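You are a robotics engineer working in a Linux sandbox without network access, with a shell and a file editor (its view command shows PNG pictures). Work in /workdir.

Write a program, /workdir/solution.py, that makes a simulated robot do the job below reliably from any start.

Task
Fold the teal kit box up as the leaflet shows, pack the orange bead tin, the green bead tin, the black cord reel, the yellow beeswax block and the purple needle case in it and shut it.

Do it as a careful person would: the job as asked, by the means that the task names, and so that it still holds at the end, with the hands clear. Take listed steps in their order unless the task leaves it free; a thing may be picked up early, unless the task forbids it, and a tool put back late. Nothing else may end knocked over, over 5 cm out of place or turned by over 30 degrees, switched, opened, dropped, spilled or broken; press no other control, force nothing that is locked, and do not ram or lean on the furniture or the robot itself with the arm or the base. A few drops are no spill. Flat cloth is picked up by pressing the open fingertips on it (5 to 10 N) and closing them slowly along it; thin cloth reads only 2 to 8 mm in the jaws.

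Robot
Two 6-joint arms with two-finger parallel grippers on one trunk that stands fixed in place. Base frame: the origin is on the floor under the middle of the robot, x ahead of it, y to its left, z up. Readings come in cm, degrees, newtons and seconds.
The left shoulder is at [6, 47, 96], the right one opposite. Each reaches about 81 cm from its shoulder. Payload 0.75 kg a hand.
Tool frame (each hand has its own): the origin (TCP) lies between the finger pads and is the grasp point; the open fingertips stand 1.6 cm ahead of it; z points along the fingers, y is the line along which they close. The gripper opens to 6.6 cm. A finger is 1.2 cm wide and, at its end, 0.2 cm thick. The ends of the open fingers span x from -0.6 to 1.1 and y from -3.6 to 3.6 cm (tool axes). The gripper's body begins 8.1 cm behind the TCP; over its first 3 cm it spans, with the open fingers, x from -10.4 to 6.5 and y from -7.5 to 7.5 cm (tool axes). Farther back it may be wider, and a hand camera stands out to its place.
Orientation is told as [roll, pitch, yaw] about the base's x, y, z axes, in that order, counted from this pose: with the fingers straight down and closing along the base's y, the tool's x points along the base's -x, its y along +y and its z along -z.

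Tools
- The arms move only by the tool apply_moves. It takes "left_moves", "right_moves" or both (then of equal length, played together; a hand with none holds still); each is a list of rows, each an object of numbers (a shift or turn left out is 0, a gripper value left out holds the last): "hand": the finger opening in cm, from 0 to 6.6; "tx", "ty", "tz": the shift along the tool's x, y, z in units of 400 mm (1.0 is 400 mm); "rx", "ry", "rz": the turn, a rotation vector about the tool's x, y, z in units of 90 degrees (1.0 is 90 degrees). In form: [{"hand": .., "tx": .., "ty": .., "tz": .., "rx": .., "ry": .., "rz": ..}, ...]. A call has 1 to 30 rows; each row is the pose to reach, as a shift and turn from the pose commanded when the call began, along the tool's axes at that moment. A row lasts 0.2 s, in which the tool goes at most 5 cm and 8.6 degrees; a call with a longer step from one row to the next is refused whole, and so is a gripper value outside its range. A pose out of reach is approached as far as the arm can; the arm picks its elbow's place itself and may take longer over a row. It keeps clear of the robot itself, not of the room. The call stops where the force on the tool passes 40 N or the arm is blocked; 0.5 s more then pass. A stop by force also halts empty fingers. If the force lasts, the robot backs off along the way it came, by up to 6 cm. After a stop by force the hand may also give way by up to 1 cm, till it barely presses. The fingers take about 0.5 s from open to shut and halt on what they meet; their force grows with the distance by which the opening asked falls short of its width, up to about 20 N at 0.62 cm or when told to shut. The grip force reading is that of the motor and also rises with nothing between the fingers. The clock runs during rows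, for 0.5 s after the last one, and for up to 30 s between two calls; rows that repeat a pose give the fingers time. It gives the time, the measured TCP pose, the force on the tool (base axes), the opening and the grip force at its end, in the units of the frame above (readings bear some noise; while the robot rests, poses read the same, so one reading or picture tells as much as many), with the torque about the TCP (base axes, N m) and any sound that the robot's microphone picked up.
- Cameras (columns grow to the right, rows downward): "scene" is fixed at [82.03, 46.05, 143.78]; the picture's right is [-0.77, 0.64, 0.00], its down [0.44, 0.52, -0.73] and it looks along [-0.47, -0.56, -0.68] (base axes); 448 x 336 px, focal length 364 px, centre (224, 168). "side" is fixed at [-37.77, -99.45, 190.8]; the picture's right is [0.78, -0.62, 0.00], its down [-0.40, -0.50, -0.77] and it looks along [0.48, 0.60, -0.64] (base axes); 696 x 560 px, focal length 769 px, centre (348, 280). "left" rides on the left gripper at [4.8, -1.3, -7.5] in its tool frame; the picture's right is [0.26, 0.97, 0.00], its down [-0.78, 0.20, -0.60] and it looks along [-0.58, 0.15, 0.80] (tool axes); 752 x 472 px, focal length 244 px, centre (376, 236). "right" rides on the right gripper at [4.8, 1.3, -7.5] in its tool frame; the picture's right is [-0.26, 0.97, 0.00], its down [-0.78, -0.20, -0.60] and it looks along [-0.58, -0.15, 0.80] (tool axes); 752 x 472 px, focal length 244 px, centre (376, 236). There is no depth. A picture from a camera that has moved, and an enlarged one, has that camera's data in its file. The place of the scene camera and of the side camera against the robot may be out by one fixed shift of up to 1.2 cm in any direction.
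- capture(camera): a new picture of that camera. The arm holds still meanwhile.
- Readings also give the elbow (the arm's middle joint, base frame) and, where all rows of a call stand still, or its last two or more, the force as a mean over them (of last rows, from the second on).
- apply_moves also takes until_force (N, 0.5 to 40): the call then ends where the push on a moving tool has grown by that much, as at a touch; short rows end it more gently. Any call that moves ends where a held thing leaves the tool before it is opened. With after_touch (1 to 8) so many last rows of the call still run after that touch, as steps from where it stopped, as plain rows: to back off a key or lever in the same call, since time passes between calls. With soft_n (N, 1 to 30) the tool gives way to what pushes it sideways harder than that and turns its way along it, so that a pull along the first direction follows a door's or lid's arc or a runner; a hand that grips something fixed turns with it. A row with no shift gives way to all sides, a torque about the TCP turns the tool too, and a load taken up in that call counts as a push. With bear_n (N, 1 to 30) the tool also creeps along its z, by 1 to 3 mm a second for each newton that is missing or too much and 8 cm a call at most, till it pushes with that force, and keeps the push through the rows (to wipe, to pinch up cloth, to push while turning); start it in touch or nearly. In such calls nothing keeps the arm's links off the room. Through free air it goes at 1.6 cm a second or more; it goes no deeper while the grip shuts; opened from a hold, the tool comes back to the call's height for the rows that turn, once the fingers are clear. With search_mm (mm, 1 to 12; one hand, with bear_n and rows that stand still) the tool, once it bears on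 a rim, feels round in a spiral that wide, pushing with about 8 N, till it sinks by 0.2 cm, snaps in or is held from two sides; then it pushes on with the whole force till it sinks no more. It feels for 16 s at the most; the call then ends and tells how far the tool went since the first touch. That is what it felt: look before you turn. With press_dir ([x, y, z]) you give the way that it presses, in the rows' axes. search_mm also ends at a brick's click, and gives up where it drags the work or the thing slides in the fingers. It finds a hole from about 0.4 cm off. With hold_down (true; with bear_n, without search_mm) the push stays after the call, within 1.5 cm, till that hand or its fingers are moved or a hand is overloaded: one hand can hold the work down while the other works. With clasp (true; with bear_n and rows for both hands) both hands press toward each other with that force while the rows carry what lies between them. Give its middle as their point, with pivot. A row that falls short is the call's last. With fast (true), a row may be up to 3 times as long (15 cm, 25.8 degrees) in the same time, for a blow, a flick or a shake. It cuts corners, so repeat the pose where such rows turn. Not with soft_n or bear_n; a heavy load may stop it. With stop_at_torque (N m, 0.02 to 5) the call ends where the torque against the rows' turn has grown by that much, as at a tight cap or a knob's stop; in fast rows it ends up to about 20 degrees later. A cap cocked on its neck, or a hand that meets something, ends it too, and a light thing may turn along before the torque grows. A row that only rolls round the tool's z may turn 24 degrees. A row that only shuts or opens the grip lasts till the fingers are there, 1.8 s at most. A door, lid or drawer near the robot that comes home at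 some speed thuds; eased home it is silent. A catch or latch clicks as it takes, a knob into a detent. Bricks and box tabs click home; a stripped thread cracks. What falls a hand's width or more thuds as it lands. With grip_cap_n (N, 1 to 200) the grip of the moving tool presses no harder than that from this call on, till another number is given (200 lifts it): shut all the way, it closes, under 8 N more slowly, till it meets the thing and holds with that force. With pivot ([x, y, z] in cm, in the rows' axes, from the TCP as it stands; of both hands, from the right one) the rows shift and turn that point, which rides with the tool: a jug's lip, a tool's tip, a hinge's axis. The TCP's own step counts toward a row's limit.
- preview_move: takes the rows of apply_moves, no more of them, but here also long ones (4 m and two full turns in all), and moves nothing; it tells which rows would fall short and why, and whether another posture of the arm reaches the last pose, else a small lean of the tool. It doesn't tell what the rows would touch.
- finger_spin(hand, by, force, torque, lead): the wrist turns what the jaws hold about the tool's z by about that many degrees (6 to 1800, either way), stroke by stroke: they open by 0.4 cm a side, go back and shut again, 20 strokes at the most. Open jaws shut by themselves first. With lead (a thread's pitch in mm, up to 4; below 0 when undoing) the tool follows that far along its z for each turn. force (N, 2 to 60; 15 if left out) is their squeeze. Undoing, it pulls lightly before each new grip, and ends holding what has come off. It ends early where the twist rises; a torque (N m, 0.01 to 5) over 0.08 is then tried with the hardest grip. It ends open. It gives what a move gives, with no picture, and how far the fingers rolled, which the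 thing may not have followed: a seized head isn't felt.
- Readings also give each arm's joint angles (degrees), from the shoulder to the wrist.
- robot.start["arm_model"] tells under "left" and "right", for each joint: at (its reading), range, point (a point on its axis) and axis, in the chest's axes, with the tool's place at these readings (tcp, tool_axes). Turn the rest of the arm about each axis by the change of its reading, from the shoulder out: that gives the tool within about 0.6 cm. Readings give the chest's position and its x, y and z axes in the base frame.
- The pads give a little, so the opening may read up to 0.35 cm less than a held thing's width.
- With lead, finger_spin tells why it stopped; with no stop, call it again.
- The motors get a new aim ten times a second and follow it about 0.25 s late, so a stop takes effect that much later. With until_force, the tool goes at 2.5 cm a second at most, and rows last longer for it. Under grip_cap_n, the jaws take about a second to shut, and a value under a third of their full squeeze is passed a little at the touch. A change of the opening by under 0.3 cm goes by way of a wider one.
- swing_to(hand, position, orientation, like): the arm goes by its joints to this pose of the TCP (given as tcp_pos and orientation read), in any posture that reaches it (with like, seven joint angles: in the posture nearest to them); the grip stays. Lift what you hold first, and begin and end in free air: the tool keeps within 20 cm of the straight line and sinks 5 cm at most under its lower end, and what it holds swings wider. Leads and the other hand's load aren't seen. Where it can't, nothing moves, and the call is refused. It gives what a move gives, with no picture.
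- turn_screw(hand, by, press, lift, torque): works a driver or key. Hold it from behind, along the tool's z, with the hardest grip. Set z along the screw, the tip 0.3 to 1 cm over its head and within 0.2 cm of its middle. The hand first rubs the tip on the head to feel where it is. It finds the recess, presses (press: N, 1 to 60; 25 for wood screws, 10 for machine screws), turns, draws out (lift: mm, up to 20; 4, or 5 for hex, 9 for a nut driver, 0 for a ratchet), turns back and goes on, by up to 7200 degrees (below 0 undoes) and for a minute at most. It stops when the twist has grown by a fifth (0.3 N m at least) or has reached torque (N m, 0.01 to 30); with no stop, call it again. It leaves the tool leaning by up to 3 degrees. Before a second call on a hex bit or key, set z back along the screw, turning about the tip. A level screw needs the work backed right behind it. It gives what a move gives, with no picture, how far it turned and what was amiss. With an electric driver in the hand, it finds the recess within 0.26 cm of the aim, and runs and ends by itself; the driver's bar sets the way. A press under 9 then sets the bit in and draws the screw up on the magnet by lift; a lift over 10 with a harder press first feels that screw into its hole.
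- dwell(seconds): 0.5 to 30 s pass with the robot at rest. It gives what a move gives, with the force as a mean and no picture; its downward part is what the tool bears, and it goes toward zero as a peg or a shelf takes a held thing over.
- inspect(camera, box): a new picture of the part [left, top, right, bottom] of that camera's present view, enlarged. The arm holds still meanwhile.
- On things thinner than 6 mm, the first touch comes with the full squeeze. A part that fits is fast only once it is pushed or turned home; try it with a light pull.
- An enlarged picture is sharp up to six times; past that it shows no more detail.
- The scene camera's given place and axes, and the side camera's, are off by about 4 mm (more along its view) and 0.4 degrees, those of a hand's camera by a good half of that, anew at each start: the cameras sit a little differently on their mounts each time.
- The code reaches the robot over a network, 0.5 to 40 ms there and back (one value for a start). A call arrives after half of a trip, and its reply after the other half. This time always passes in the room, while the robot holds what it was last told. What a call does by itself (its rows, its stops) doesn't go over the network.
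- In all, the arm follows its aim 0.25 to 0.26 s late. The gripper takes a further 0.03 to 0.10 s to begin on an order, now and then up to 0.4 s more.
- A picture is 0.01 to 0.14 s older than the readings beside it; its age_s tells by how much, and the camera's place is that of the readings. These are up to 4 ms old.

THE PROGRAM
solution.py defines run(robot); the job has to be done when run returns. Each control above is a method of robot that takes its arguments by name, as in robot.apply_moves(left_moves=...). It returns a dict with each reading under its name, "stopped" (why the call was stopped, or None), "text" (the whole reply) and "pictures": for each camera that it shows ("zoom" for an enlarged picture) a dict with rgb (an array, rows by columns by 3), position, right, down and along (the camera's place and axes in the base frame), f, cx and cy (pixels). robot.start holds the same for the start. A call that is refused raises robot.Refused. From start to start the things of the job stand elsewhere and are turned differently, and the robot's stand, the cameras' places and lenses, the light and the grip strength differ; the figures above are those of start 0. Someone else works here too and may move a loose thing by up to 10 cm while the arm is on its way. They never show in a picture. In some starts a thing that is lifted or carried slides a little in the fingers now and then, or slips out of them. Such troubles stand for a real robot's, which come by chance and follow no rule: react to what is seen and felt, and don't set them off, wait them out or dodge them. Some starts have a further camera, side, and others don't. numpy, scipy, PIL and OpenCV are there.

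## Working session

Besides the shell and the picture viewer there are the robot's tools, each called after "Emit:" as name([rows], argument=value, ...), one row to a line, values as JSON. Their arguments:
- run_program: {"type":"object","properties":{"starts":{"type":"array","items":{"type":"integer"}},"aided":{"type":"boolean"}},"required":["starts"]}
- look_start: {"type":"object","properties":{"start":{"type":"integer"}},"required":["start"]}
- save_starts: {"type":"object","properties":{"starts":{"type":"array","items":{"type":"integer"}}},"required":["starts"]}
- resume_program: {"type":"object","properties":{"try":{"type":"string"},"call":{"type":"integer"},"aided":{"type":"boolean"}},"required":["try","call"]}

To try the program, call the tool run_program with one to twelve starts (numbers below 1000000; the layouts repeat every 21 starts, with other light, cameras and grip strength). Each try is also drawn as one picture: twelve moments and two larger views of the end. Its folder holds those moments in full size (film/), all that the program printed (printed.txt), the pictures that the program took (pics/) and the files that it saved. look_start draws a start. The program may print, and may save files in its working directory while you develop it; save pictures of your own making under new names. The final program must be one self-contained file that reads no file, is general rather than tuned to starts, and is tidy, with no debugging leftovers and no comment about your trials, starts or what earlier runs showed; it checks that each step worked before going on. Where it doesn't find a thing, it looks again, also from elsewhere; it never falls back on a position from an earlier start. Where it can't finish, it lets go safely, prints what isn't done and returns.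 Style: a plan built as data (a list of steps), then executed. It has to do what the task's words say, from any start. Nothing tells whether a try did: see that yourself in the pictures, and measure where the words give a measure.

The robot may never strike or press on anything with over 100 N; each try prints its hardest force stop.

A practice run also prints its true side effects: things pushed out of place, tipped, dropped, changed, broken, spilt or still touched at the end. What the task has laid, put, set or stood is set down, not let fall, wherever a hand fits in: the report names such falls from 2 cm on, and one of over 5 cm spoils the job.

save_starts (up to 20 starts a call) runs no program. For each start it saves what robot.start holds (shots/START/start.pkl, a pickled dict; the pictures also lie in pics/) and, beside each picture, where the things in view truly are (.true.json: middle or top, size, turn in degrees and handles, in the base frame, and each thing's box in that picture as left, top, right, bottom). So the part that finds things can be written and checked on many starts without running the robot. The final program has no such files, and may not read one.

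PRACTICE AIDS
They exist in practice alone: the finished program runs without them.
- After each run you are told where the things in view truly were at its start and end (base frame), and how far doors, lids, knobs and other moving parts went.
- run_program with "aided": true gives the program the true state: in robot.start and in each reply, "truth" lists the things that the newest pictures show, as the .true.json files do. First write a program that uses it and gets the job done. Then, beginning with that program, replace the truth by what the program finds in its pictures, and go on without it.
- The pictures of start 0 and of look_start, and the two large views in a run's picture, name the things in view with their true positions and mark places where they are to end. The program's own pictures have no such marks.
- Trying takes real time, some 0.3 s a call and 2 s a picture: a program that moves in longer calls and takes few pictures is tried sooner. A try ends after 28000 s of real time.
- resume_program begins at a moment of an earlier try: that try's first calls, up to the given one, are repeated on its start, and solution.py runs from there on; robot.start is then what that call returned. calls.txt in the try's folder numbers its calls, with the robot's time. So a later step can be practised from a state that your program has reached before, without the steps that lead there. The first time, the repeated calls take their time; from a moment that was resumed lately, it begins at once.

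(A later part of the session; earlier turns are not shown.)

View /workdir/runs/087_start0/film.png

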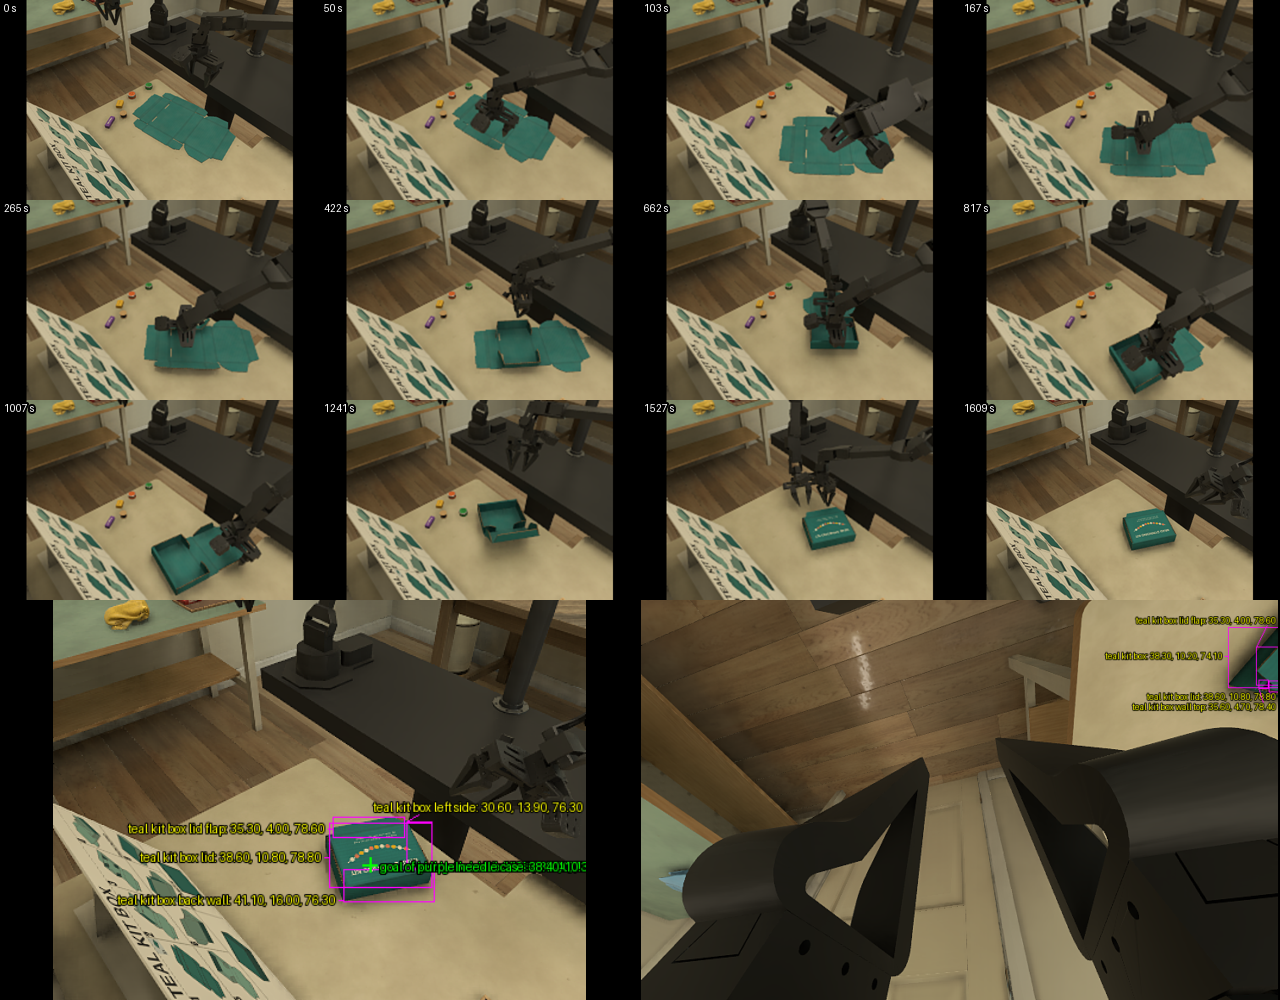

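```bash
cd /workdir && for s in 2 0 1; do echo == $s; grep "^= \|^# " runs/087_start$s/log.txt | awk '/^# /{n=$2" "$3} /^= est/{e=$NF} /^= tru/{print n, e, $(NF-1)}' | awk '{split($(NF-1),a,/[@,]/); split($NF,b,/[@,]/); printf "%s:%.1f,%.1f,%d  ", substr($1,1,5), a[2]-b[2], a[3]-b[3], a[4]-b[4]} END{print ""}'; done; ls dev
```

```text
== 2
left:1.3,-1.2,-2  left:1.7,-1.1,-1  left:1.8,-1.3,-2  left:1.7,-1.0,-1  left:2.0,-0.6,-2  left:1.8,-0.8,-1  right:1.6,-1.0,-1  right:1.5,-1.2,-1  right:1.6,-1.2,-1  right:1.5,-1.5,-1  right:1.6,-1.2,-1  right:1.6,-1.1,-1  right:1.6,-1.0,-1  right:1.8,-1.1,-2  left:1.8,-1.1,-1  left:1.5,-1.3,-1  left:1.3,-1.2,-1  left:1.6,-1.1,-1  left:1.1,-1.3,-1  right:1.5,-1.0,-2  left:1.2,-1.3,-2  wall:1.7,-1.3,-1  wall:1.8,-1.4,-1  wall:1.8,-1.4,-1  wall:1.7,-1.5,-1  wall:1.6,-1.2,-2  front:1.0,-1.4,-2  front:1.3,-1.1,-2  inner:1.5,-1.1,-1  left:1.8,-1.4,-1  left:1.8,-1.5,-2  left:1.8,-1.4,-1  right:1.8,-1.6,-1  right:2.0,-1.4,-1  right:1.9,-1.4,-1  right:1.8,-1.5,-1  flap:1.8,-1.6,-1  flap:1.9,-1.6,-1  flap:1.4,-1.4,-1  back:1.4,-1.3,-1  yello:1.3,-1.3,-1  yello:1.3,-1.5,-2  purpl:1.2,-1.3,-2  orang:1.3,-1.2,-2  green:1.3,-1.2,-2  green:1.2,-1.2,-2  black:1.3,-1.3,-1  lid:1.1,-0.7,-5  
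== 0
left:0.6,0.3,1  left:0.7,0.5,1  left:0.6,0.3,1  left:0.6,0.4,1  right:0.5,0.1,1  right:0.8,0.2,1  left:0.7,0.3,1  right:0.7,0.2,1  right:0.7,0.2,1  left:0.6,0.3,0  right:0.6,0.0,1  left:0.9,0.6,1  right:0.5,0.3,0  wall:0.5,0.0,0  wall:0.4,0.1,0  wall:0.4,0.0,1  wall:0.2,0.1,1  wall:0.4,0.2,0  front:0.1,0.1,0  front:0.7,0.4,-1  inner:0.2,0.2,0  inner:0.3,0.2,0  inner:0.8,0.5,0  left:0.6,0.3,0  left:0.7,0.3,1  left:0.7,0.3,1  right:0.8,0.3,0  right:0.7,0.2,0  right:0.8,0.3,0  flap:0.7,0.0,1  flap:0.5,0.1,0  back:0.4,-0.2,0  back:0.7,0.0,0  yello:0.6,0.0,0  purpl:0.6,-0.2,0  orang:0.6,-0.1,0  green:0.6,-0.1,0  black:0.6,0.0,0  black:0.5,0.1,0  lid:0.7,0.2,0  lid:-1.8,-6.4,0  
== 1
left:-0.6,0.0,0  left:-0.7,0.1,0  left:-0.8,0.0,0  right:-0.7,0.2,0  right:-0.9,0.0,0  right:-0.8,0.1,1  right:-0.7,0.0,0  left:-0.7,0.3,0  right:-0.7,0.1,0  left:-0.8,0.1,0  right:-0.8,0.1,0  wall:-0.7,0.1,0  wall:-0.6,-0.1,0  wall:-0.7,0.1,0  wall:-0.8,0.1,0  wall:-0.7,0.0,0  wall:-0.7,0.1,0  wall:-0.8,0.0,1  front:-0.8,0.1,0  front:-0.7,0.2,0  inner:-0.7,0.2,0  inner:-0.5,0.3,0  left:-0.6,0.1,0  left:-0.6,0.1,0  left:-0.6,0.3,0  right:-0.4,-0.2,0  right:-0.5,0.0,0  right:-0.5,0.1,0  flap:-0.7,-0.1,0  flap:-0.7,-0.1,0  back:-0.8,-0.1,0  yello:-0.6,0.0,0  purpl:-0.7,-0.1,0  orang:-0.7,0.0,1  green:-0.6,-0.1,0  black:-0.6,-0.1,0  lid:-0.6,0.2,0  lid:-0.9,-0.1,0  lid:-0.8,-0.1,0  lid:-0.8,-0.1,0  
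ckmap.py
d_tasks_lever.bak
d_tasks_pinch.bak
e1.py
e10.py
e11.py
e12.py
e13.py
e14.py
e15.py
e16.py
e17.py
e18.py
e19.py
e2.py
e20.py
e21.py
e22.py
e23.py
e24.py
e25.py
e26.py
e27.py
e28.py
e29.py
e3.py
e30.py
e31.py
e32.py
e33.py
e34.py
e35.py
e36.py
e37.py
e38.py
e39.py
e4.py
e40.py
e41.py
e42.py
e43.py
e44.py
e45.py
e46.py
e47.py
e48.py
e49.py
e5.py
e50.py
e51.py
e52.py
e6.py
e7.py
e8.py
e9.py
ed.py
extra.py
feas.py
feas2.py
feasmap.py
fit1.py
fit2.py
fit3.py
fit4.py
fit5.py
fit6.py
grid.py
harness.py
kin.py
lib0.py
lidlog.py
maps.py
mont.py
mot0.py
mot1.py
p2.py
prim.py
rect.py
show.py
smoke.py
t1.py
t2.py
t3.py
t4.py
t5.py
tv.py
x1.py
```

```bash
cd /workdir && cat src/c_room.py; sed -n 1,60p dev/smoke.py
```

```text
# ---------------------------------------------------------------- seeing the table and the things

class Thing(NamedTuple):
    """Its hue and vividness are the angle and length of its tint; the slot is its place in the box."""
    name: str
    length: float
    width: float
    height: float
    hue: tuple
    vivid: tuple
    slot: tuple

    @property
    def radius(self):
        return self.length / 2 if self.length == self.width else np.hypot(self.length, self.width) / 2


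THINGS = [Thing('yellow beeswax block', 4.0, 2.8, 1.8, (-79, 12), (0.45, 3), (-3.7, -2.0, 0)),
          Thing('purple needle case', 5.8, 2.0, 1.7, (66, 20), (0.25, 3), (3.0, -2.0, 0)),
          Thing('orange bead tin', 3.7, 3.7, 2.0, (-22, 20), (0.3, 3), (-4.1, 2.2, 90)),
          Thing('green bead tin', 3.7, 3.7, 2.0, (-153, 14), (0.3, 3), (4.1, 2.2, 90)),
          Thing('black cord reel', 3.0, 3.0, 2.2, (-50, 15), (0.13, 0.4), (0, 2.5, 0))]


def grid_points(corner, shape, cell, height):
    xs, ys = np.mgrid[:shape[0], :shape[1]] * cell
    return np.dstack([xs + corner[0], ys + corner[1], np.full(shape, TABLE + height)])


class TopView:
    """Pictures merged into one from straight above, in colours relative to the bare table's."""

    def __init__(self, views, points, bare):
        layers = [np.full(points.shape, np.nan)]
        for view in views:
            table = view.colours(bare[None])[0]
            if np.isfinite(table[:, 0]).sum() > 15:
                layers.append(np.log(view.colours(points) / np.nanmedian(table, 0)))
        count = np.isfinite(layers).sum(0)
        logs = np.nan_to_num(np.take_along_axis(np.sort(layers, 0), count[None] // 2, 0)[0])
        tint = logs[..., 0] - logs[..., 1] + 1j * (logs[..., 2] - logs[..., 1])
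        self.points, self.seen = points, count[..., 0] > 0
        self.hue, self.vivid, self.light = np.degrees(np.angle(tint)), abs(tint), logs.max(2)
        self.teal = (abs(wrap(self.hue - 168)) < 16) & (self.vivid > 0.1)
        self.odd = (self.vivid > 0.11) | (self.light < -0.7)

    def like(self, thing):
        in_range = (self.vivid > thing.vivid[0]) & (self.vivid < thing.vivid[1]) & (self.light > -0.9)
        return np.exp(-0.5 * (wrap(self.hue - thing.hue[0]) / thing.hue[1]) ** 2) * in_range


def disc(outer, inner=-1.0):
    size = int(outer)
    distance = np.hypot(*np.mgrid[-size:size + 1, -size:size + 1])
    kernel = (distance <= outer) & (distance > inner)
    return kernel / kernel.sum()


def spot_thing(thing, top, allowed):
    """Where a patch of the thing's colour and size stands alone, if anywhere."""
    cell = top.points[1, 0, 0] - top.points[0, 0, 0]
    like, ring = top.like(thing), disc((thing.radius + 1.3) / cell, (thing.radius + 0.5) / cell)
    score = cv2.filter2D(like, -1, disc(thing.width * 0.42 / cell))
    score = allowed * (score - cv2.filter2D(like + 0.7 * (top.odd & ~top.teal), -1, ring))
    if score.max() < 0.22:
        return None
    best = ndimage.label(score > 0.85 * score.max())[0]
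    return top.points[best == best.flat[score.argmax()]].mean(0)[:2]


def measure_thing(thing, view, near, bare):
    """A thing's middle and the direction of its length, from its outline in a close picture."""
    top = TopView([view], grid_points(near - 6, (120, 120), 0.1, thing.height / 2), bare)
    distance = norm(top.points[..., :2] - near, axis=2)
    solid = ndimage.binary_fill_holes(top.odd & ~top.teal & (distance < thing.radius + 1.5))
    labels = ndimage.label(ndimage.binary_opening(solid, disc(4) > 0))[0]
    votes = np.bincount(labels.ravel(), (distance < thing.width / 2).ravel())[1:]
    if not votes.any():
        return None
    blob = labels == votes.argmax() + 1
    middle, sides, angle = cv2.minAreaRect(top.points[blob][:, :2].astype(np.float32))
    fits = all(-0.6 < seen - true < 2.0 for seen, true in zip(sorted(sides), (thing.width, thing.length)))
    if not fits or not top.seen[ndimage.binary_dilation(blob, iterations=2)].all():
        return None
    if max(THINGS, key=lambda other: top.like(other)[blob].sum()) is not thing:
        return None
    return np.array([*middle, angle + 90 * (sides[1] > sides[0])])


# ---------------------------------------------------------------- the room

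def block(xs, ys, zs):
    return [(x, y, z) for x in xs for y in ys for z in zs]


HAND_BODY = np.array(block((-2.7, 1.9), (-7.6, 7.6), (-7.1, -9.9)) + block((6.6,), (-3.3, 3.3), (-6.8,))
                     + block((-11.9,), (-2.7, 2.7), (-9.2, -13.6)) + block((-4.3, 2.5), (0,), (-16, -23)))
WHOLE_HAND = np.concatenate([HAND_BODY, block((0,), (-3.4, 0, 3.4), (TIP, -1)) + block((0,), (-5.5, 0, 5.5), (-4, -7))
                             + block((-9, -6, 4), (-2.7, 2.7), (-8,))])
TABLE_EDGE, PLATFORM_EDGE, PLATFORM_TOP, MAST_FRONT = 24.5, 20.3, 83.3, 13.0
LEAFLET_SLOPE, CLUTTER_HEIGHT = 0.3, 9.0
MAP_CORNER, MAP_CELL, MAP_SHAPE = np.array([10.0, -40.0]), 0.25, (300, 440)
MAP_POINTS = grid_points(MAP_CORNER, MAP_SHAPE, MAP_CELL, 0)


def lookup(image, points):
    cells = ((points[..., :2] - MAP_CORNER) / MAP_CELL + 0.5).astype(int)
    return image[np.clip(cells[..., 0], 0, MAP_SHAPE[0] - 1), np.clip(cells[..., 1], 0, MAP_SHAPE[1] - 1)]


def distance_to(points, others):
    return KDTree(others[:, :2]).query(points[..., :2])[0]


class Room:
    """What stands in the way of the hands and of the box."""

    def __init__(self):
        self.to_clutter, self.far_edge = np.full(MAP_SHAPE, 50.0), np.full(MAP_SHAPE, 63.0)
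        self.table = None

    def chart(self, views, box):
        """Maps the bare table and whatever large stands on it behind the box and to its left."""
        x, y = MAP_POINTS[..., 0], MAP_POINTS[..., 1]
        to_box = distance_to(MAP_POINTS, box.points(FACES))
        top = TopView(views, MAP_POINTS, MAP_POINTS[(to_box > 2.5) & (to_box < 5.5) & (x > 25)][::9])
        white = (top.vivid > 0.06) & (abs(top.hue - 105) < 50) & (x > 60)
        odd = (top.odd | white | ~top.seen) & (to_box > 1.8)
        labels = ndimage.label(ndimage.binary_closing(odd & ((x > 63) | (x > 28) & (y > 22)), iterations=2))[0]
        clutter = (np.bincount(labels.ravel()) * MAP_CELL ** 2 > 45)[labels] & (labels > 0)
        self.to_clutter = ndimage.distance_transform_edt(~clutter) * MAP_CELL
        edge = np.where(clutter & (x > 60), x, 76).min(0)
        self.far_edge = np.tile(ndimage.minimum_filter1d(edge, int(10 / MAP_CELL)), (MAP_SHAPE[0], 1))
        self.table = MAP_POINTS[~odd & (x > 25) & (x < 62) & (y > -24) & (self.to_clutter > 2)][::23]

    def bare(self, box):
        """Points of the table that the box doesn't cover."""
        return self.table[distance_to(self.table, box.points(FACES)) > 4]

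    def leeway(self, side, tcp, rot):
        """How much room (about in cm) the arm has to spare in these poses, and its joint angles."""
        q, stretch = inverse(side, tcp, rot)
        body = tcp[..., None, :] + HAND_BODY @ np.swapaxes(rot, -1, -2)
        x, height = body[..., 0], body[..., 2] - TABLE
        room = np.minimum.reduce([np.maximum(x - PLATFORM_EDGE, body[..., 2] - PLATFORM_TOP), x - MAST_FRONT,
                                  lookup(self.far_edge, body) + LEAFLET_SLOPE * height - x,
                                  np.maximum(lookup(self.to_clutter, body) - 1, height - CLUTTER_HEIGHT)]).min(-1)
        joints = np.degrees(np.minimum(q - JOINT_LOW, JOINT_HIGH - q)).min(-1) / 5
        on_top = np.maximum(tcp[..., 0] - TABLE_EDGE, tcp[..., 2] - TABLE - 3)
        return np.minimum.reduce([room, joints, on_top, 58.8 - stretch, stretch - 25]), q

    def leeway_at(self, side, ways, places):
        """The least leeway along waypoints that belong to something at the origin, at each place of it."""
        axes, origins = turn(places[:, 2:] * UP), places * [1, 1, 0]
        least, joints = np.full(len(places), 9.0), np.full((len(places), 6), np.nan)
        for way in ways:
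            i = np.flatnonzero(least > -2)
            if len(i):
                room, q = self.leeway(side, origins[i] + axes[i] @ way.tcp, axes[i] @ way.rot)
                least[i] = np.minimum(least[i], np.where((abs(q - joints[i]) > 2.6).any(1), -9, room))
                joints[i] = q
        return least

    def clearance(self, side, tcps, rots, box, floor=3.0):
        """The leeway in each pose of a way through free air, over the table's things and the box."""
        room, q = self.leeway(side, tcps, rots)
        hand = tcps[:, None] + WHOLE_HAND @ np.swapaxes(rots, -1, -2)
        height = hand[..., 2] - TABLE
        room = np.minimum(room, height.min(1) - floor)
        room = np.minimum(room, np.maximum(lookup(self.to_clutter, hand) - 0.5, height - CLUTTER_HEIGHT).min(1))
        if box:
            room = np.minimum(room, KDTree(box.points(FACES)).query(hand)[0].min(1) - 1.2)
        return np.where(abs(np.diff(q, axis=0, prepend=q[:1])).max(1) > 2.6, -9, room)

    def gap_at(self, box, places):
        """How far the card stays from the clutter and the robot with the box at each place."""
        outline = box.moved(ZERO).points(EDGES[::11])
        points = outline @ np.swapaxes(turn(places[:, 2:] * UP), 1, 2) + (places * [1, 1, 0])[:, None]
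        nearest = np.where(outline[:, 2] > TABLE + 2, PLATFORM_EDGE + 1, MAST_FRONT + 1)
        return np.minimum(lookup(self.to_clutter, points), points[..., 0] - nearest).min(1)


# ---------------------------------------------------------------- looking

BEST_PIXEL = np.array([376.0, 120.0])
HAND_PICTURE = np.array([752, 472])


def clear_of_fingers(side, local):
    """Which points, given in a hand camera's axes, that camera can see."""
    clear = np.zeros(HAND_PICTURE[::-1], np.uint8)
    clear[8:-8, 8:-8] = 1
    cv2.fillPoly(clear, [np.int32(o * HAND_LENS[0] + HAND_LENS[1]) for o in finger_outlines(side)], 0)
    pixels = HAND_LENS[1] + HAND_LENS[0] * local[..., :2] / np.maximum(local[..., 2:], 0.1)
    pixels = np.clip(pixels, 0, HAND_PICTURE - 1).astype(int)
    return clear[pixels[..., 1], pixels[..., 0]] > 0


def zoom_box(arm, points):
    """The part of a hand camera's picture that just holds these points."""
    way = arm.where(ZERO)
    local = (points - way.point - way.rot @ arm.mount[0]) @ way.rot @ arm.mount[1]
    pixels = np.clip(HAND_LENS[1] + HAND_LENS[0] * local[:, :2] / np.maximum(local[:, 2:], 0.1), 0, HAND_PICTURE)
    half = HAND_PICTURE * np.clip(((np.ptp(pixels, axis=0) + 50) / HAND_PICTURE).max(), 0.35, 0.99) / 2
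    middle = np.clip((pixels.min(0) + pixels.max(0)) / 2, half, HAND_PICTURE - half)
    return [int(value) for value in (*(middle - half), *(middle + half))]


class Lookouts:
    """Poses from which a hand's camera is aimed at one of some spots, with room to spare."""

    def __init__(self, arm, room, box, spots, distances, slants):
        self.arm = arm
        ray = arm.mount[1] @ [*(BEST_PIXEL - HAND_LENS[1]) / HAND_LENS[0], 1]
        upright = aim_tool(-UP, Y) @ aim_tool(ray, Y).T
        tilts = turn([slant * level(way) for slant in slants for way in range(0, 360, 45 if slant else 360)])
        rots = (tilts[:, None] @ turn(np.arange(0, 360, 30)[:, None] * UP) @ upright).reshape(-1, 3, 3)
        sights = rots @ ray / norm(ray)
        eyes = np.concatenate([spot - distance * sights for spot in spots for distance in distances])
        rots, sights = (np.concatenate([a] * len(spots) * len(distances)) for a in (rots, sights))
        tcps = eyes - rots @ arm.mount[0]
        spare, joints = room.leeway(arm.side, tcps, rots)
        hand = tcps[:, None] + WHOLE_HAND @ np.swapaxes(rots, -1, -2)
        good = (spare > 2) & (hand[..., 2].min(1) > TABLE + 9)
        if box:
            good &= KDTree(box.points(FACES)).query(hand)[0].min(1) > 4
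        if not good.any():
            raise Trouble(f'the {arm.side} hand has no place to look from')
        self.eyes, self.rots, self.sights, self.tcps, self.joints = (a[good] for a in (eyes, rots, sights, tcps, joints))

    def sees(self, points):
        """Which of the points each pose has in view."""
        return clear_of_fingers(self.arm.side, (points - self.eyes[:, None]) @ (self.rots @ self.arm.mount[1]))

    @property
    def effort(self):
        return abs(self.joints - self.arm.joints).max(1)

    def way(self, i):
        return Way(self.tcps[i], self.rots[i], ZERO)
"""smoke.py ck.pkl... : kinematic mock, every task succeeds"""
import sys,glob,pickle,zlib,time,traceback
exec(''.join(open(f).read() for f in sorted(glob.glob('/workdir/src/*.py'))))
START=pickle.load(open('/workdir/shots/0/start.pkl','rb'))
def _b(x,y,z): return np.mgrid[x[0]:x[1]:7j,y[0]:y[1]:11j,z[0]:z[1]:7j].reshape(3,-1).T
HP=np.concatenate([_b((-2.7,1.9),(-7.6,7.6),(-9.9,-7.1)),_b((1.9,6.6),(-3.3,3.3),(-10,-6.8)),_b((-11.9,-2.7),(-2.7,2.7),(-13.6,-9.2)),_b((-4.3,2.5),(-3.5,3.5),(-23,-9.9)),_b((-1,1),(-4,4),(-7,1.6))])
class Mock:
    class Refused(Exception): pass
    def __init__(s):
        s.start=START; s.rep={k:v for k,v in START.items() if k!='pictures'}; s.rep['stopped']=None; s.n=0; s.t=0; s.held=0.2
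        s.pose={h:(np.array(START[h+'_tcp_pos']),Rotation.from_euler('xyz',START[h+'_orientation'],degrees=True).as_matrix()@FINGERS_DOWN) for h in SHOULDER}
    def out(s):
        s.n+=1
        for h,(p,R) in s.pose.items(): s.rep[h+'_tcp_pos']=p.tolist(); s.rep[h+'_orientation']=Rotation.from_matrix(R@FINGERS_DOWN).as_euler('xyz',degrees=True).tolist()
        return dict(s.rep)
    def swing_to(s,hand,position,orientation,like):
        s.pose[hand]=np.array(position),Rotation.from_euler('xyz',orientation,degrees=True).as_matrix()@FINGERS_DOWN; s.t+=2; return s.out()
    def dwell(s,seconds): s.t+=seconds; return s.out()
    def apply_moves(s,**k):
        for h in SHOULDER:
            rows=k.get(h+'_moves')
            if rows:
                assert len(rows)<=30; p,R=s.pose[h]; s.t+=.5+.2*len(rows)
                for r in rows:
                    assert np.isfinite(list(r.values())).all()
                    s.pose[h]=p+R@[r['tx'],r['ty'],r['tz']]*40,R@turn(np.array([r['rx'],r['ry'],r['rz']])*90)
                    if 'hand' in r: s.rep[h+'_gripper_width']=r['hand'] or (6 if k.get('bear_n') else s.held); s.rep[h+'_gripper_force']=10; s.rep['heard']='click'
                    room=J.room.leeway(h,*s.pose[h])[0]
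                    if isinstance(J.cur,SteadiedTask):
                        a,b=[p_+HP@R_.T for p_,R_ in s.pose.values()]; d=KDTree(a).query(b)[0].min(); GAP[J.cur.name]=round(min(GAP.get(J.cur.name,99),float(d)),1)
                    if room<WORST.get(J.cur.name,(9,))[0]: WORST[J.cur.name]=(round(float(room),1),h)
        return s.out()
def look(s,expected=None,arm=None):
    s.box=s.box.folded({**(expected or {})}); s.robot.t+=4
    lo=Lookouts(s.left,s.room,s.box,[s.box.origin],(30,37),(0,17,32)); s.visit(lo,-lo.effort-lo.sights[:,2]); s.left.move(s.left.way.opened(WIDE))
Job.look=look; Job.shoot=lambda s,a,p=None:None; Job.spot=lambda s,t,v:True
measure_thing=lambda thing,view,near,bare:(setattr(J.robot,'held',thing.width),J.things[thing].copy())[1]
def note(s,*v):
    if v[0] in('route','aside'): OUT.append(' '.join(str(np.round(x,1)) if not isinstance(x,str) else x for x in v))
Job.note=note
_att=Job.attempt
def att(s,tasks):
    s.cur=tasks[0]; s.robot.held=.9 if isinstance(s.cur,RollOver) else .2; _att(s,tasks); OUT.append(tasks[0].name)
Job.attempt=att
for f in sys.argv[1:]:
    c=pickle.load(open(f,'rb')); WORST={}; GAP={}; OUT=[]; J=job=Job(Mock()); plan=make_plan(); t0=time.time()
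    job.box=Box(c['box']); job.things={t:c['things'][t.name] for t in THINGS}; job.rightmost=c['rightmost']
    m=np.unpackbits(np.frombuffer(zlib.decompress(c['clutter']),np.uint8))[:MAP_SHAPE[0]*MAP_SHAPE[1]].reshape(MAP_SHAPE)>0
    job.room.to_clutter=ndimage.distance_transform_edt(~m)*MAP_CELL; job.room.far_edge=np.tile(c['edge'].astype(float),(MAP_SHAPE[0],1)); job.room.table=c['table'].astype(float)
    del plan[:len(plan)-c['step']]
    try:
        while plan: job.carry_out(plan[0][1],[t for _,ts in plan[1:] for t in ts]); plan.pop(0)
    except Exception: OUT.append(traceback.format_exc()[-600:])
    print(f,np.round(c['box'][:3]),'|'.join(OUT),{k:v for k,v in WORST.items() if v[0]<0},GAP,'calls',job.robot.n,'t %.0f cpu %.0f'%(job.robot.t,time.time()-t0),'\n')
```

```bash
cd /workdir && cat dev/lidlog.py | head -30; ls runs | tr '\n' ' ' | cut -c1-2500; echo; grep -l "LID8[4-9]\|LID9[0-9]\|lid 8[4-9]\|lid 9[0-9]" runs/*/printed.txt runs/*/log.txt 2>/dev/null | tr '\n' ' '; awk '/^# lid call 846/{p=1} p' runs/087_start0/log.txt | grep -i "heard\|STOP" | head; tail -45 runs/087_start0/calls.txt | head -3;  grep -n "^8[56][0-9] \|^87[0-9] " runs/087_start0/calls.txt | cut -c1-160 | sed -n 10,30p
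```

```text
import sys,pickle; sys.path.insert(0,'/workdir')
exec(open('/workdir/dev/lib0.py').read())
L=pickle.load(open(sys.argv[1]+'/log.pkl','rb')); seen=None
for n,tag,r,cmd in L:
    if tag!='cap': continue
    T=truth(r)
    if 'teal kit box' not in T: continue
    c,B=boxframe(T); o=[]
    for k in('back wall','lid','lid flap','wall top','right back ear','left back ear'):
        if k in T: t=T[k]; o.append('%s %.1f %s t%s'%(SH[k],t['now'],f1((B.T@(np.array(t['centre'])-c))[1:],1),t.get('tilt')))
    print(n,*o)
print(T['lid'])
002_start1 003_start15 004_start15 005_start9 006_start3 006_start9 007_start9 008_start9 009_start9 010_start9 011_start9 012_start9 013_start9 014_start9 015_start9 016_start9 017_start9 018_start9 019_start9 020_start9 021_start9 022_start9 023_start9 024_start9 025_start9 026_start9 027_start9 028_start9 029_start9 030_start9 031_start9 032_start9 033_start9 034_start9 035_start9 036_start9 037_start9 038_start9 039_start9 040_start9 041_start9 042_start9 043_start9 044_start9 045_start9 046_start9 047_start9 048_start9 049_start9 050_start9 051_start9 052_start9 053_start9 054_start9 055_start9 056_start9 057_start9 058_start9 059_start9 060_start9 061_start9 062_start9 063_start9 064_start9 065_start9 066_start9 067_start9 068_start9 069_start9 070_start9 071_start9 072_start9 073_start9 074_start9 075_start9 076_start3 076_start9 077_start0 077_start13 077_start18 077_start4 077_start7 077_start8 078_start0 078_start9 079_start0 079_start4 079_start9 080_start0 080_start4 080_start9 081_start0 081_start4 081_start9 082_start0 082_start2 082_start4 082_start9 083_start0 083_start1 083_start2 083_start3 083_start4 083_start9 084_start3 085_start0 085_start1 085_start2 085_start3 085_start4 085_start9 086_start0 086_start1 086_start2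 086_start3 086_start4 086_start9 087_start0 087_start1 087_start2 087_start3 087_start4 087_start9 

runs/057_start9/printed.txt runs/058_start9/printed.txt runs/059_start9/printed.txt runs/060_start9/printed.txt runs/061_start9/printed.txt runs/062_start9/printed.txt runs/065_start9/printed.txt runs/069_start9/printed.txt runs/070_start9/printed.txt runs/072_start9/printed.txt runs/075_start9/printed.txt runs/087_start0/log.txt runs/087_start1/log.txt 876 1528.9 s apply_moves
877 1530.0 s apply_moves
878 1531.1 s apply_moves
859:859 1511.0 s apply_moves
860:860 1512.4 s apply_moves
861:861 1513.3 s apply_moves
862:862 1514.6 s apply_moves
863:863 1515.5 s apply_moves
864:864 1517.1 s apply_moves
865:865 1518.0 s apply_moves
866:866 1519.4 s apply_moves
867:867 1520.3 s apply_moves
868:868 1521.2 s apply_moves
869:869 1522.1 s apply_moves
870:870 1523.0 s apply_moves
871:871 1523.9 s apply_moves
872:872 1524.8 s apply_moves
873:873 1525.8 s apply_moves
874:874 1526.7 s apply_moves
875:875 1527.8 s apply_moves
876:876 1528.9 s apply_moves
877:877 1530.0 s apply_moves
878:878 1531.1 s apply_moves
879:879 1536.6 s dwell
```

View /workdir/runs/087_start0/pics/950_zoom.png

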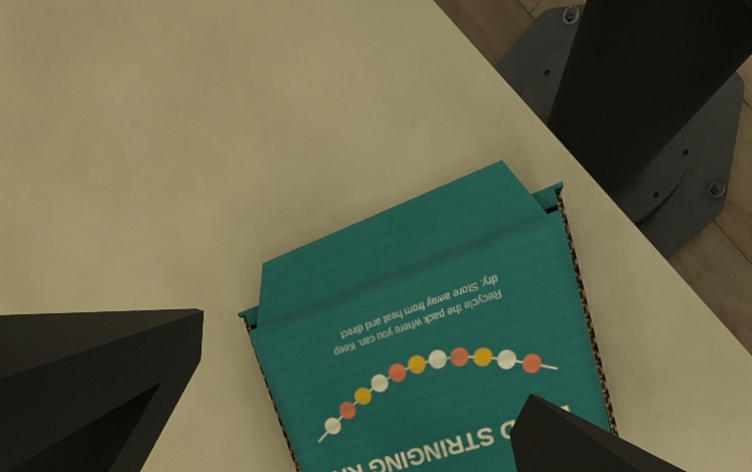

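```bash
cd /workdir && for r in 057 058 060 065 069 070 072 075; do echo "=== $r"; tail -22 runs/${r}_start9/printed.txt | cut -c1-190; done | head -150
```

```text
=== 057
hold (np.float64(2.67213602035858), 'joint') [43.0, 54.0, 64.0, 49.0, 53.0, 88.0]
  right tip [-1.49, -5.7, 4.18] [-5.6, -4.8, 23.6] LB84 RB85 | [41.3, 9.4, 74.1] y17.0 t0
flip [(np.float64(1.0), 'joint'), (np.float64(1.0), 'joint')]
10 grip A [15.7, 1.68] B [15.88, 1.72] F [-0.0, 2.0] w 0.18 33.1 LW88 RW102 FL101 | [41.3, 9.4, 74.1] y17.0 t0
lifted [0.6, 11.9, 16.1] [-6.0, 11.0, -1.0] LID12 LW88 RW102 FL70 | [41.3, 9.4, 74.3] y17.0 t1
let go [0.7, 14.5, 14.2] [-4.0, 9.0, 0.0] LW88 RW102 FL97 | [41.4, 9.5, 74.1] y17.0 t0
LW88 RW102 FL97 | [41.4, 9.5, 74.1] y17.0 t0
42 [0.1, 18.7, 7.7] [1.0, 2.0, -5.0] LID3 LW88 RW102 FL97 | [41.4, 9.5, 74.2] y17.0 t0
70 [0.1, 12.2, 12.6] [-2.0, 3.0, 1.0] LID8 LW88 RW102 FL97 | [41.4, 9.5, 74.2] y17.0 t0
90 [0.1, 6.7, 13.8] [-3.0, 8.0, 0.0] LID9 LW88 RW102 FL97 | [41.4, 9.5, 74.2] y17.0 t0
130 [0.2, 0.9, 11.3] [-4.0, 8.0, 2.0] BW91 LID39 LW88 RW102 FL97 | [41.4, 9.5, 74.2] y17.0 t1
150 [0.2, -1.2, 9.0] [-5.0, 8.0, 2.0] RB90 BW91 LID59 LW88 RW102 FL97 | [41.4, 9.4, 74.2] y17.0 t0
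  right tip [-1.57, -5.69, 4.17] [-0.7, -0.7, 23.1] RB90 BW91 LID59 LW88 RW102 FL97 | [41.4, 9.4, 74.2] y17.0 t0
unpinned BW91 LID58 LW88 RW102 FL97 | [41.4, 9.1, 74.1] y17.0 t0
156 [-0.0, -1.4, 7.6] [-0.0, 3.0, 3.0] BW91 LID68 LW88 RW102 FL97 | [41.4, 9.1, 74.1] y17.0 t0
162 [-0.1, -1.5, 6.9] [-3.0, 8.0, 8.0] BW91 LID73 LW88 RW102 FL97 | [41.4, 9.1, 74.1] y17.0 t0
168 [-0.1, -1.9, 5.7] [-2.0, 2.0, 4.0] BW90 LID83 LW88 RW102 FL98 | [41.5, 8.9, 74.1] y17.0 t0
174 [-0.1, -1.9, 4.8] [-1.0, 4.0, 3.0] BW91 LID91 LW88 RW102 FL98 | [41.5, 8.9, 74.1] y17.0 t0
180 [-0.1, -2.2, 4.5] [-2.0, 9.0, 10.0] BW91 LID93 LW88 RW102 FL98 | [41.6, 8.6, 74.1] y17.0 t0
press [-0.0, -2.2, 4.5] [-3.0, 8.0, 26.0] BW91 LID93 LW88 RW102 FL99 | [41.6, 8.6, 74.1] y17.0 t0
up [-0.0, -2.6, 14.8] [1.0, -1.0, -4.0] BW57 LID56 LW88 RW102 FL99 | [43.4, 3.4, 74.2] y17.0 t0
later [-0.0, -2.8, 15.1] [1.0, -2.0, -2.0] LB87 BW56 LID56 LW88 RW102 FL99 | [43.4, 3.4, 74.2] y17.0 t0
=== 058
  right tip [-1.49, -5.79, 4.19] [-0.9, 0.0, 22.7] LB84 RB85 | [41.3, 9.5, 74.1] y17.0 t0
flip [(np.float64(1.0), 'joint'), (np.float64(1.0), 'joint')]
lifted [0.6, 11.9, 16.1] [-7.0, 12.0, -0.0] LID12 LW88 RW102 FL70 | [41.3, 9.5, 74.3] y17.0 t2
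opened [0.6, 20.9, 9.9] [6.0, -6.0, -4.0] LW88 RW102 FL36 | [41.3, 9.5, 74.3] y17.0 t2
let go [1.0, 17.2, 15.2] [0.0, -0.0, -4.0] LW88 RW102 FL78 | [41.3, 9.5, 74.2] y17.0 t0
unpinned RB85 BW26 LW88 RW102 FL78 | [41.2, 9.2, 74.2] y17.0 t0
hold (np.float64(3.2574596360826797), 'joint') [48.0, 51.0, 63.0, 27.0, 55.0, 108.0]
  right tip [-3.57, -6.43, 4.44] [-2.7, -5.3, 24.9] LB84 LW88 RW102 FL78 | [41.2, 9.2, 74.1] y17.0 t0
70 [3.6, 12.3, 12.7] [-3.0, 7.0, 0.0] LB88 LID9 LW88 RW102 FL83 | [41.2, 9.3, 74.2] y17.0 t0
130 [3.8, 1.0, 11.4] [-5.0, 8.0, 2.0] RB90 LID37 LW88 RW102 FL83 | [41.3, 9.3, 74.2] y17.0 t0
146 [3.8, -0.9, 9.7] [-2.0, 6.0, 2.0] RB90 LID54 LW88 RW102 FL83 | [41.3, 9.3, 74.2] y17.0 t0
154 [3.8, -1.3, 8.6] [-0.0, 4.0, 10.0] RB90 LID61 LW88 RW102 FL92 | [41.3, 9.3, 74.1] y17.0 t0
162 [3.5, -1.5, 6.6] [-2.0, 6.0, 4.0] RB90 BW90 LID77 LW88 RW102 FL106 | [41.3, 9.3, 74.1] y17.0 t0
166 [3.5, -1.5, 5.8] [-4.0, 7.0, 4.0] RB89 BW87 LID86 LW88 RW102 FL107 | [41.3, 9.3, 74.1] y17.0 t0
168 [3.3, -1.5, 4.7] [1.0, 1.0, 4.0] RB89 BW88 LID94 LW88 RW102 FL90 | [41.3, 9.3, 74.1] y17.0 t0
  right tip [-3.59, -6.48, 4.47] [-2.6, -4.3, 24.3] RB89 BW88 LID94 LW88 RW102 FL90 | [41.3, 9.3, 74.1] y17.0 t0
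unpinned RB89 BW88 LID95 RW102 FL88 | [41.2, 9.3, 74.1] y17.0 t0
174 [3.2, -1.7, 4.6] [-4.0, 9.0, 14.0] RB90 BW91 LID93 RW102 FL91 | [41.2, 9.3, 74.1] y17.0 t0
180 [3.4, -2.2, 4.6] [-5.0, 10.0, 20.0] RB91 BW91 LID93 RW102 FL91 | [41.6, 8.8, 74.1] y17.0 t0
press [3.4, -2.3, 4.6] [-4.0, 10.0, 24.0] RB91 BW91 LID93 RW102 FL91 | [41.6, 8.8, 74.1] y17.0 t0
up [3.5, -2.6, 14.8] [1.0, -1.0, -4.0] RB87 BW55 LID57 LW88 RW102 FL88 | [42.9, 3.3, 74.1] y5.0 t0
later [3.5, -2.6, 15.1] [3.0, -4.0, -3.0] RB87 BW54 LID56 LW88 RW102 FL88 | [42.9, 3.3, 74.1] y5.0 t0
=== 060
hold (np.float64(2.139774756618465), 'joint') [40.0, 56.0, 62.0, 57.0, 55.0, 82.0]
  right tip [-0.16, -5.7, 4.14] [-3.2, -3.1, 22.4] LB84 FL48 | [41.3, 9.0, 74.1] y17.0 t0
70 [12.3, 12.7] [6.0, -0.0] [-4.9, 5.0] [-2.0, 22.0] LID9 LW88 RW102 FL50 | [41.3, 9.0, 74.2] y17.0 t0
130 [2.7, 9.2] [-1.0, 5.0] [-4.9, 5.0] [-3.0, 23.0] BW91 LID39 LW88 RW102 FL50 | [41.4, 9.0, 74.1] y17.0 t0
146 [2.2, 7.1] [-1.0, 5.0] [-4.9, 5.0] [-2.0, 22.0] LB90 BW91 LID58 RW102 FL50 | [41.4, 9.0, 74.1] y17.0 t0
left alone [2.2, 7.0] [-0.0, 4.0] [-9.4, 10.4] [-1.0, -4.0] LB90 RB90 BW91 LID56 LW88 RW102 FL50 | [41.4, 8.6, 74.1] y17.0 t0
150 [2.1, 6.7] [-0.0, 4.0] [-9.5, 10.4] [-0.0, -4.0] LB90 RB90 BW91 LID62 LW88 RW102 FL50 | [41.4, 8.6, 74.1] y17.0 t0
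tuck [2.1, 6.7] [-0.0, 5.0] [-6.6, 9.6] [1.0, 2.0] LB90 RB90 BW91 LID62 RW102 FL50 | [41.4, 8.6, 74.1] y17.0 t0
tuck [2.1, 6.5] [-1.0, 4.0] [-6.3, 8.1] [-9.0, 2.0] LB90 RB90 BW90 LID65 RW102 FL70 | [41.4, 8.8, 74.2] y17.0 t0
tuck [2.2, 6.4] [-0.0, 3.0] [-6.0, 7.4] [-3.0, 4.0] LB90 RB90 BW90 LID68 FL80 | [41.4, 9.0, 74.1] y18.0 t0
horn [2.2, 6.4] [-2.0, 4.0] [-6.4, 1.2] [-4.0, 4.0] LB90 BW90 LID73 RW102 FL55 | [40.9, 10.1, 74.1] y17.0 t0
156 [2.3, 5.6] [6.0, 8.0] [-6.4, 1.2] [-6.0, 2.0] LB90 RB90 BW90 LID83 FL51 | [40.9, 10.2, 74.1] y17.0 t0
162 [2.1, 5.4] [13.0, 18.0] [-6.8, 1.1] [-7.0, 3.0] LB91 RB91 BW91 LID83 FL46 | [41.0, 10.1, 74.1] y17.0 t0
168 [1.9, 5.4] [14.0, 23.0] [-7.0, 1.1] [-8.0, 4.0] LB95 RB95 BW91 LID83 FL46 | [41.2, 9.9, 74.1] y17.0 t0
172 [1.7, 5.4] [15.0, 26.0] [-7.2, 1.1] [-8.0, 4.0] LB101 RB101 BW91 LID83 FL46 | [41.3, 9.8, 74.1] y17.0 t0
right off [1.6, 5.0] [9.0, 18.0] [-20.1, 8.9] [3.0, -3.0] LB95 RB95 BW91 LID88 LW88 RW102 FL-17 | [41.5, 9.7, 74.1] y17.0 t0
press [-1.0, 5.0] [16.0, 32.0] [-20.1, 9.0] [3.0, -3.0] LB95 RB95 BW91 LID88 LW88 RW102 FL-17 | [42.8, 7.4, 74.1] y18.0 t0
up1 [-1.5, 5.8] [-1.0, -4.0] [-20.1, 9.0] [3.0, -3.0] LB90 RB90 BW90 LID81 LW88 RW102 FL7 | [42.5, 6.7, 74.2] y18.0 t0
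up [0.8, 14.8] [-6.0, -4.0] [-20.2, 9.0] [4.0, -4.0] BW52 LID52 LW88 RW102 FL7 | [43.4, 2.6, 74.2] y17.0 t0
later [0.9, 15.0] [-3.0, -1.0] [-20.2, 9.3] [2.0, -2.0] BW52 LID52 LW88 RW102 FL7 | [43.4, 2.6, 74.2] y17.0 t0
=== 065
hold (np.float64(4.626563586909619), 'platform') [59.0, 40.0, 92.0, -41.0, 9.0, -133.0]
  right tip [4.49, -6.54, 4.28] [-5.5, -4.5, 19.9] BW25 | [39.9, 11.1, 74.1] y-40.0 t0
flip [(-50, 'wrap'), (np.float64(3.5), 'joint')]
grip [21.1, 8.2] [21.3, 8.2] [-1.0, 2.0] 0.18 32.6 FL54 | [39.9, 11.1, 74.1] y-40.0 t0
up [4.7, 17.2] [4.9, 17.3] [4.0, -0.0] 0.18 33.2 LID8 FL43 | [39.9, 11.2, 74.3] y-40.0 t1
free [13.0, 19.3] [16.9, 20.2] [-1.0, -4.0] 3.99 0.1 LID1 FL48 | [40.1, 11.2, 74.2] y-40.0 t0
134 [-5.3, 14.3] [0.5, 11.7] [1.0, 3.0] 6.39 0.5 LID39 FL49 | [40.1, 11.2, 74.3] y-40.0 t1
caged [-4.8, 11.6] [-0.8, 10.6] [1.0, 2.0] 4.2 0.1 LID50 FL52 | [40.1, 11.2, 74.2] y-40.0 t0
alone [-4.8, 11.6] [-0.7, 10.6] [1.0, 1.0] 4.2 0.5 LID50 FL54 | [40.1, 11.2, 74.1] y-40.0 t0
52/68 [-4.9, 10.8] [-1.1, 10.5] [2.0, 2.0] 3.9 0.2 LID52 FL65 | [40.1, 11.2, 74.1] y-40.0 t0
54/81 [-4.8, 9.8] [-1.3, 10.1] [-2.0, -2.0] 3.51 0.2 LID55 FL72 | [40.2, 11.5, 74.1] y-40.0 t0
57/93 [-4.7, 9.1] [-1.7, 9.9] [2.0, 2.0] 3.12 0.5 LID58 FL74 | [40.4, 11.6, 74.1] y-40.0 t0
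60/105 [-4.5, 8.3] [-1.9, 9.4] [2.0, 1.0] 2.73 0.3 LID63 FL75 | [40.7, 11.9, 74.1] y-40.0 t0
69/105 [-4.8, 6.5] [-2.5, 8.0] [5.0, 2.0] 2.73 0.4 LID71 FL71 | [40.9, 12.1, 74.1] y-40.0 t0
76/105 [-5.0, 5.2] [-2.9, 6.9] [5.0, 2.0] 2.73 0.2 LID77 FL68 | [40.9, 12.1, 74.1] y-40.0 t0
opened [-5.8, 7.1] [-2.8, 6.8] [-3.0, -2.0] 3.03 0.0 LID78 FL60 | [40.9, 12.1, 74.1] y-40.0 t0
press [-5.7, 5.0] [-2.7, 4.7] [0.0, 27.0] 3.03 0.0 LID90 FL-6 | [41.0, 12.2, 74.1] y-40.0 t0
up1 [-5.7, 6.1] [-2.7, 5.9] [0.0, -3.0] 3.03 0.0 LID85 FL24 | [41.1, 12.1, 74.2] y-39.0 t0
up [-5.7, 17.3] [-2.7, 17.0] [-0.0, -3.0] 3.03 0.1 LID48 FL29 | [40.2, 11.3, 74.2] y-37.0 t0
later [-5.7, 17.8] [-2.7, 17.5] [-0.0, -1.0] 3.03 0.0 LID48 FL29 | [40.2, 11.3, 74.2] y-37.0 t0
=== 069
(np.float64(2.0470064404650685), 'mat') (np.float64(-1.1469626449601122), 'platform')
90 [6.8, 14.0] [4.0, -2.0] [-5.2, 5.1] [-1.0, 15.0] BW86 LID6 FL49 | [39.9, 10.9, 74.2] y-40.0 t0
152 [1.7, 7.1] [3.0, -3.0] [-5.2, 5.2] [-2.0, 13.0] BW91 LID62 FL49 | [39.9, 10.9, 74.1] y-40.0 t0
lift [1.5, 7.3] [1.0, -2.0] [-5.3, 6.1] [6.0, -7.0] BW91 LID60 FL49 | [39.7, 10.7, 74.2] y-40.0 t0
alone [1.5, 7.3] [2.0, -1.0] [-9.1, 6.7] [8.0, -5.0] BW91 LID60 FL48 | [39.7, 10.7, 74.2] y-40.0 t0
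156 [1.3, 6.9] [-1.0, 2.0] [-9.9, 7.2] [1.0, -2.0] BW90 LID65 FL48 | [39.6, 10.3, 74.2] y-40.0 t0
tuck [1.4, 6.9] [-1.0, 4.0] [-7.8, 7.4] [2.0, 2.0] BW90 LID64 FL49 | [39.6, 10.3, 74.1] y-40.0 t0
tuck [2.0, 7.0] [2.0, 8.0] [-6.5, 6.9] [-3.0, -6.0] BW83 LID70 FL56 | [39.7, 10.3, 74.1] y-40.0 t0
tuck [2.4, 7.2] [1.0, 9.0] [-5.6, 6.9] [-9.0, -0.0] BW83 LID68 FL71 | [39.8, 10.3, 74.2] y-40.0 t1
tuck [2.5, 7.4] [3.0, 10.0] [-4.8, 7.0] [-5.0, -3.0] BW82 LID66 FL83 | [39.9, 10.2, 74.1] y-40.0 t0
161 [2.1, 6.8] [9.0, 21.0] [-5.7, 5.2] [-5.0, -3.0] BW84 LID72 FL74 | [39.9, 10.1, 74.1] y-40.0 t0
165 [2.1, 6.9] [11.0, 26.0] [-5.4, 5.3] [-5.0, -8.0] BW84 LID71 FL79 | [40.2, 9.9, 74.1] y-39.0 t0
168 [2.0, 6.9] [10.0, 28.0] [-5.5, 5.2] [-6.0, -9.0] BW84 LID71 FL79 | [40.3, 9.7, 74.1] y-39.0 t0
away [-0.9, 4.9] [1.0, 10.0] [-11.9, 7.5] [8.0, -4.0] BW91 LID88 FL2 | [38.9, 8.7, 74.1] y-39.0 t0
press [0.5, 4.8] [-1.0, 20.0] [-11.9, 7.5] [8.0, -4.0] BW87 LID92 FL-11 | [39.2, 9.8, 74.1] y-39.0 t0
up1 [0.7, 5.5] [-0.0, -4.0] [-11.9, 7.5] [7.0, -4.0] BW86 LID84 FL14 | [39.2, 9.9, 74.2] y-39.0 t0
up [0.9, 14.8] [-1.0, -4.0] [-11.9, 7.5] [7.0, -4.0] LID51 FL14 | [36.0, 6.1, 74.2] y-40.0 t0
later [1.0, 15.3] [-0.0, -2.0] [-12.0, 7.7] [4.0, -2.0] LID51 FL14 | [36.0, 6.1, 74.2] y-40.0 t0
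=== 070
305.671288728714 BW87 LID97 FL-67 | [39.3, 10.1, 74.1] y-39.0 t0
LID59 FL-9 | [36.8, 7.1, 74.2] y-40.0 t0
LID59 FL-9 | [36.8, 7.1, 74.2] y-40.0 t0
LID59 FL-9 | [36.8, 7.1, 74.2] y-40.0 t0
=== 072
start [-4.7, 6.4] [-1.1, 7.7] [4.0, 1.0, 17.0] 3.81 4.2 LID74 FL101 | [39.9, 10.9, 74.1] y-40.0 t0
alone [-5.1, 6.7] [-1.5, 7.6] [5.0, -2.0, -0.0] 3.72 2.4 BW85 LID74 FL96 | [39.5, 11.1, 74.2] y-39.0 t0
A [-5.2, 6.4] [-1.5, 7.0] [-13.0, 1.0, 18.0] 3.72 1.3 BW85 LID78 FL85 | [39.3, 11.2, 74.1] y-40.0 t0
STOPPED stopped in row 2 (left hand): the force on the tool passed its limit at 44 N (the readings are from after the stop); the commanded pose is now the measured one
A [-5.2, 6.9] [-1.5, 7.0] [-4.0, 1.0, -0.0] 3.69 0.1 BW85 LID78 FL80 | [39.5, 11.1, 74.2] y-40.0 t0
A [-4.9, 5.6] [-1.2, 5.8] [9.0, -0.0, -2.0] 3.69 0.5 BW89 LID83 FL42 | [40.3, 12.2, 74.2] y-37.0 t0
opened [-5.8, 6.6] [-1.3, 5.8] [8.0, -1.0, -2.0] 4.59 0.0 BW89 LID84 FL42 | [40.1, 12.1, 74.2] y-36.0 t0
lower [-5.8, 5.9] [-1.3, 5.1] [-2.0, -1.0, 7.0] 4.59 0.0 BW89 LID88 FL21 | [40.1, 12.1, 74.1] y-36.0 t0
press [-5.7, 5.6] [-1.2, 4.8] [-5.0, 1.0, 8.0] 4.59 0.0 BW88 LID91 FL-3 | [40.1, 12.1, 74.1] y-36.0 t0
up1 [-5.7, 6.5] [-1.2, 5.7] [-4.0, 0.0, -1.0] 4.59 0.0 BW86 LID87 FL23 | [40.1, 12.0, 74.2] y-36.0 t0
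up [-5.7, 18.3] [-1.2, 17.9] [0.0, 1.0, -4.0] 4.59 0.2 LID55 FL26 | [38.4, 9.5, 74.2] y-25.0 t0
later [-5.8, 18.7] [-1.2, 18.3] [4.0, 0.0, -2.0] 4.59 0.0 LID55 FL26 | [38.4, 9.5, 74.2] y-25.0 t0
=== 075
B [-5.2, 5.4] [-1.7, 6.6] [10.0, -6.0, 0.0] 3.63 1.3 [1.0, 5.8] LID81 FL92 | [40.1, 11.3, 74.1] y-40.0 t0
B [-5.1, 5.1] [-1.7, 6.2] [9.0, -5.0, -3.0] 3.63 1.3 [0.9, 5.5] LID84 FL94 | [40.1, 11.3, 74.1] y-40.0 t0
B [-5.2, 5.2] [-1.6, 5.8] [2.0, -1.0, 5.0] 3.6 0.7 [0.9, 5.3] LID86 FL91 | [40.1, 11.3, 74.1] y-40.0 t0
B [-5.3, 5.0] [-1.7, 5.1] [-3.0, 3.0, 0.0] 3.6 0.3 [0.8, 4.8] LID90 FL89 | [40.1, 11.3, 74.2] y-40.0 t0
B [-5.6, 5.2] [-2.0, 4.8] [2.0, 0.0, -1.0] 3.6 0.3 [0.8, 4.6] LID92 FL87 | [40.1, 11.3, 74.2] y-40.0 t0
press [-5.6, 4.5] [-2.1, 4.1] [-12.0, 3.0, 16.0] 3.57 0.1 [0.7, 4.2] LID96 FL83 | [40.1, 11.3, 74.2] y-40.0 t0
up1 [-5.9, 6.2] [-2.3, 5.8] [0.0, 1.0, -4.0] 3.6 0.1 [0.7, 4.2] LID96 FL83 | [40.2, 11.3, 74.2] y-40.0 t1
up [-5.7, 18.1] [-2.1, 17.7] [1.0, -1.0, -4.0] 3.6 0.1 [0.7, 4.2] BW87 LID96 FL83 | [40.2, 11.3, 74.2] y-40.0 t1
later [-5.7, 18.4] [-2.1, 18.0] [6.0, -1.0, -2.0] 3.6 0.0 [0.7, 4.1] LID96 FL83 | [40.2, 11.3, 74.1] y-40.0 t0
LID96 FL83 | [40.2, 11.3, 74.1] y-40.0 t0
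```

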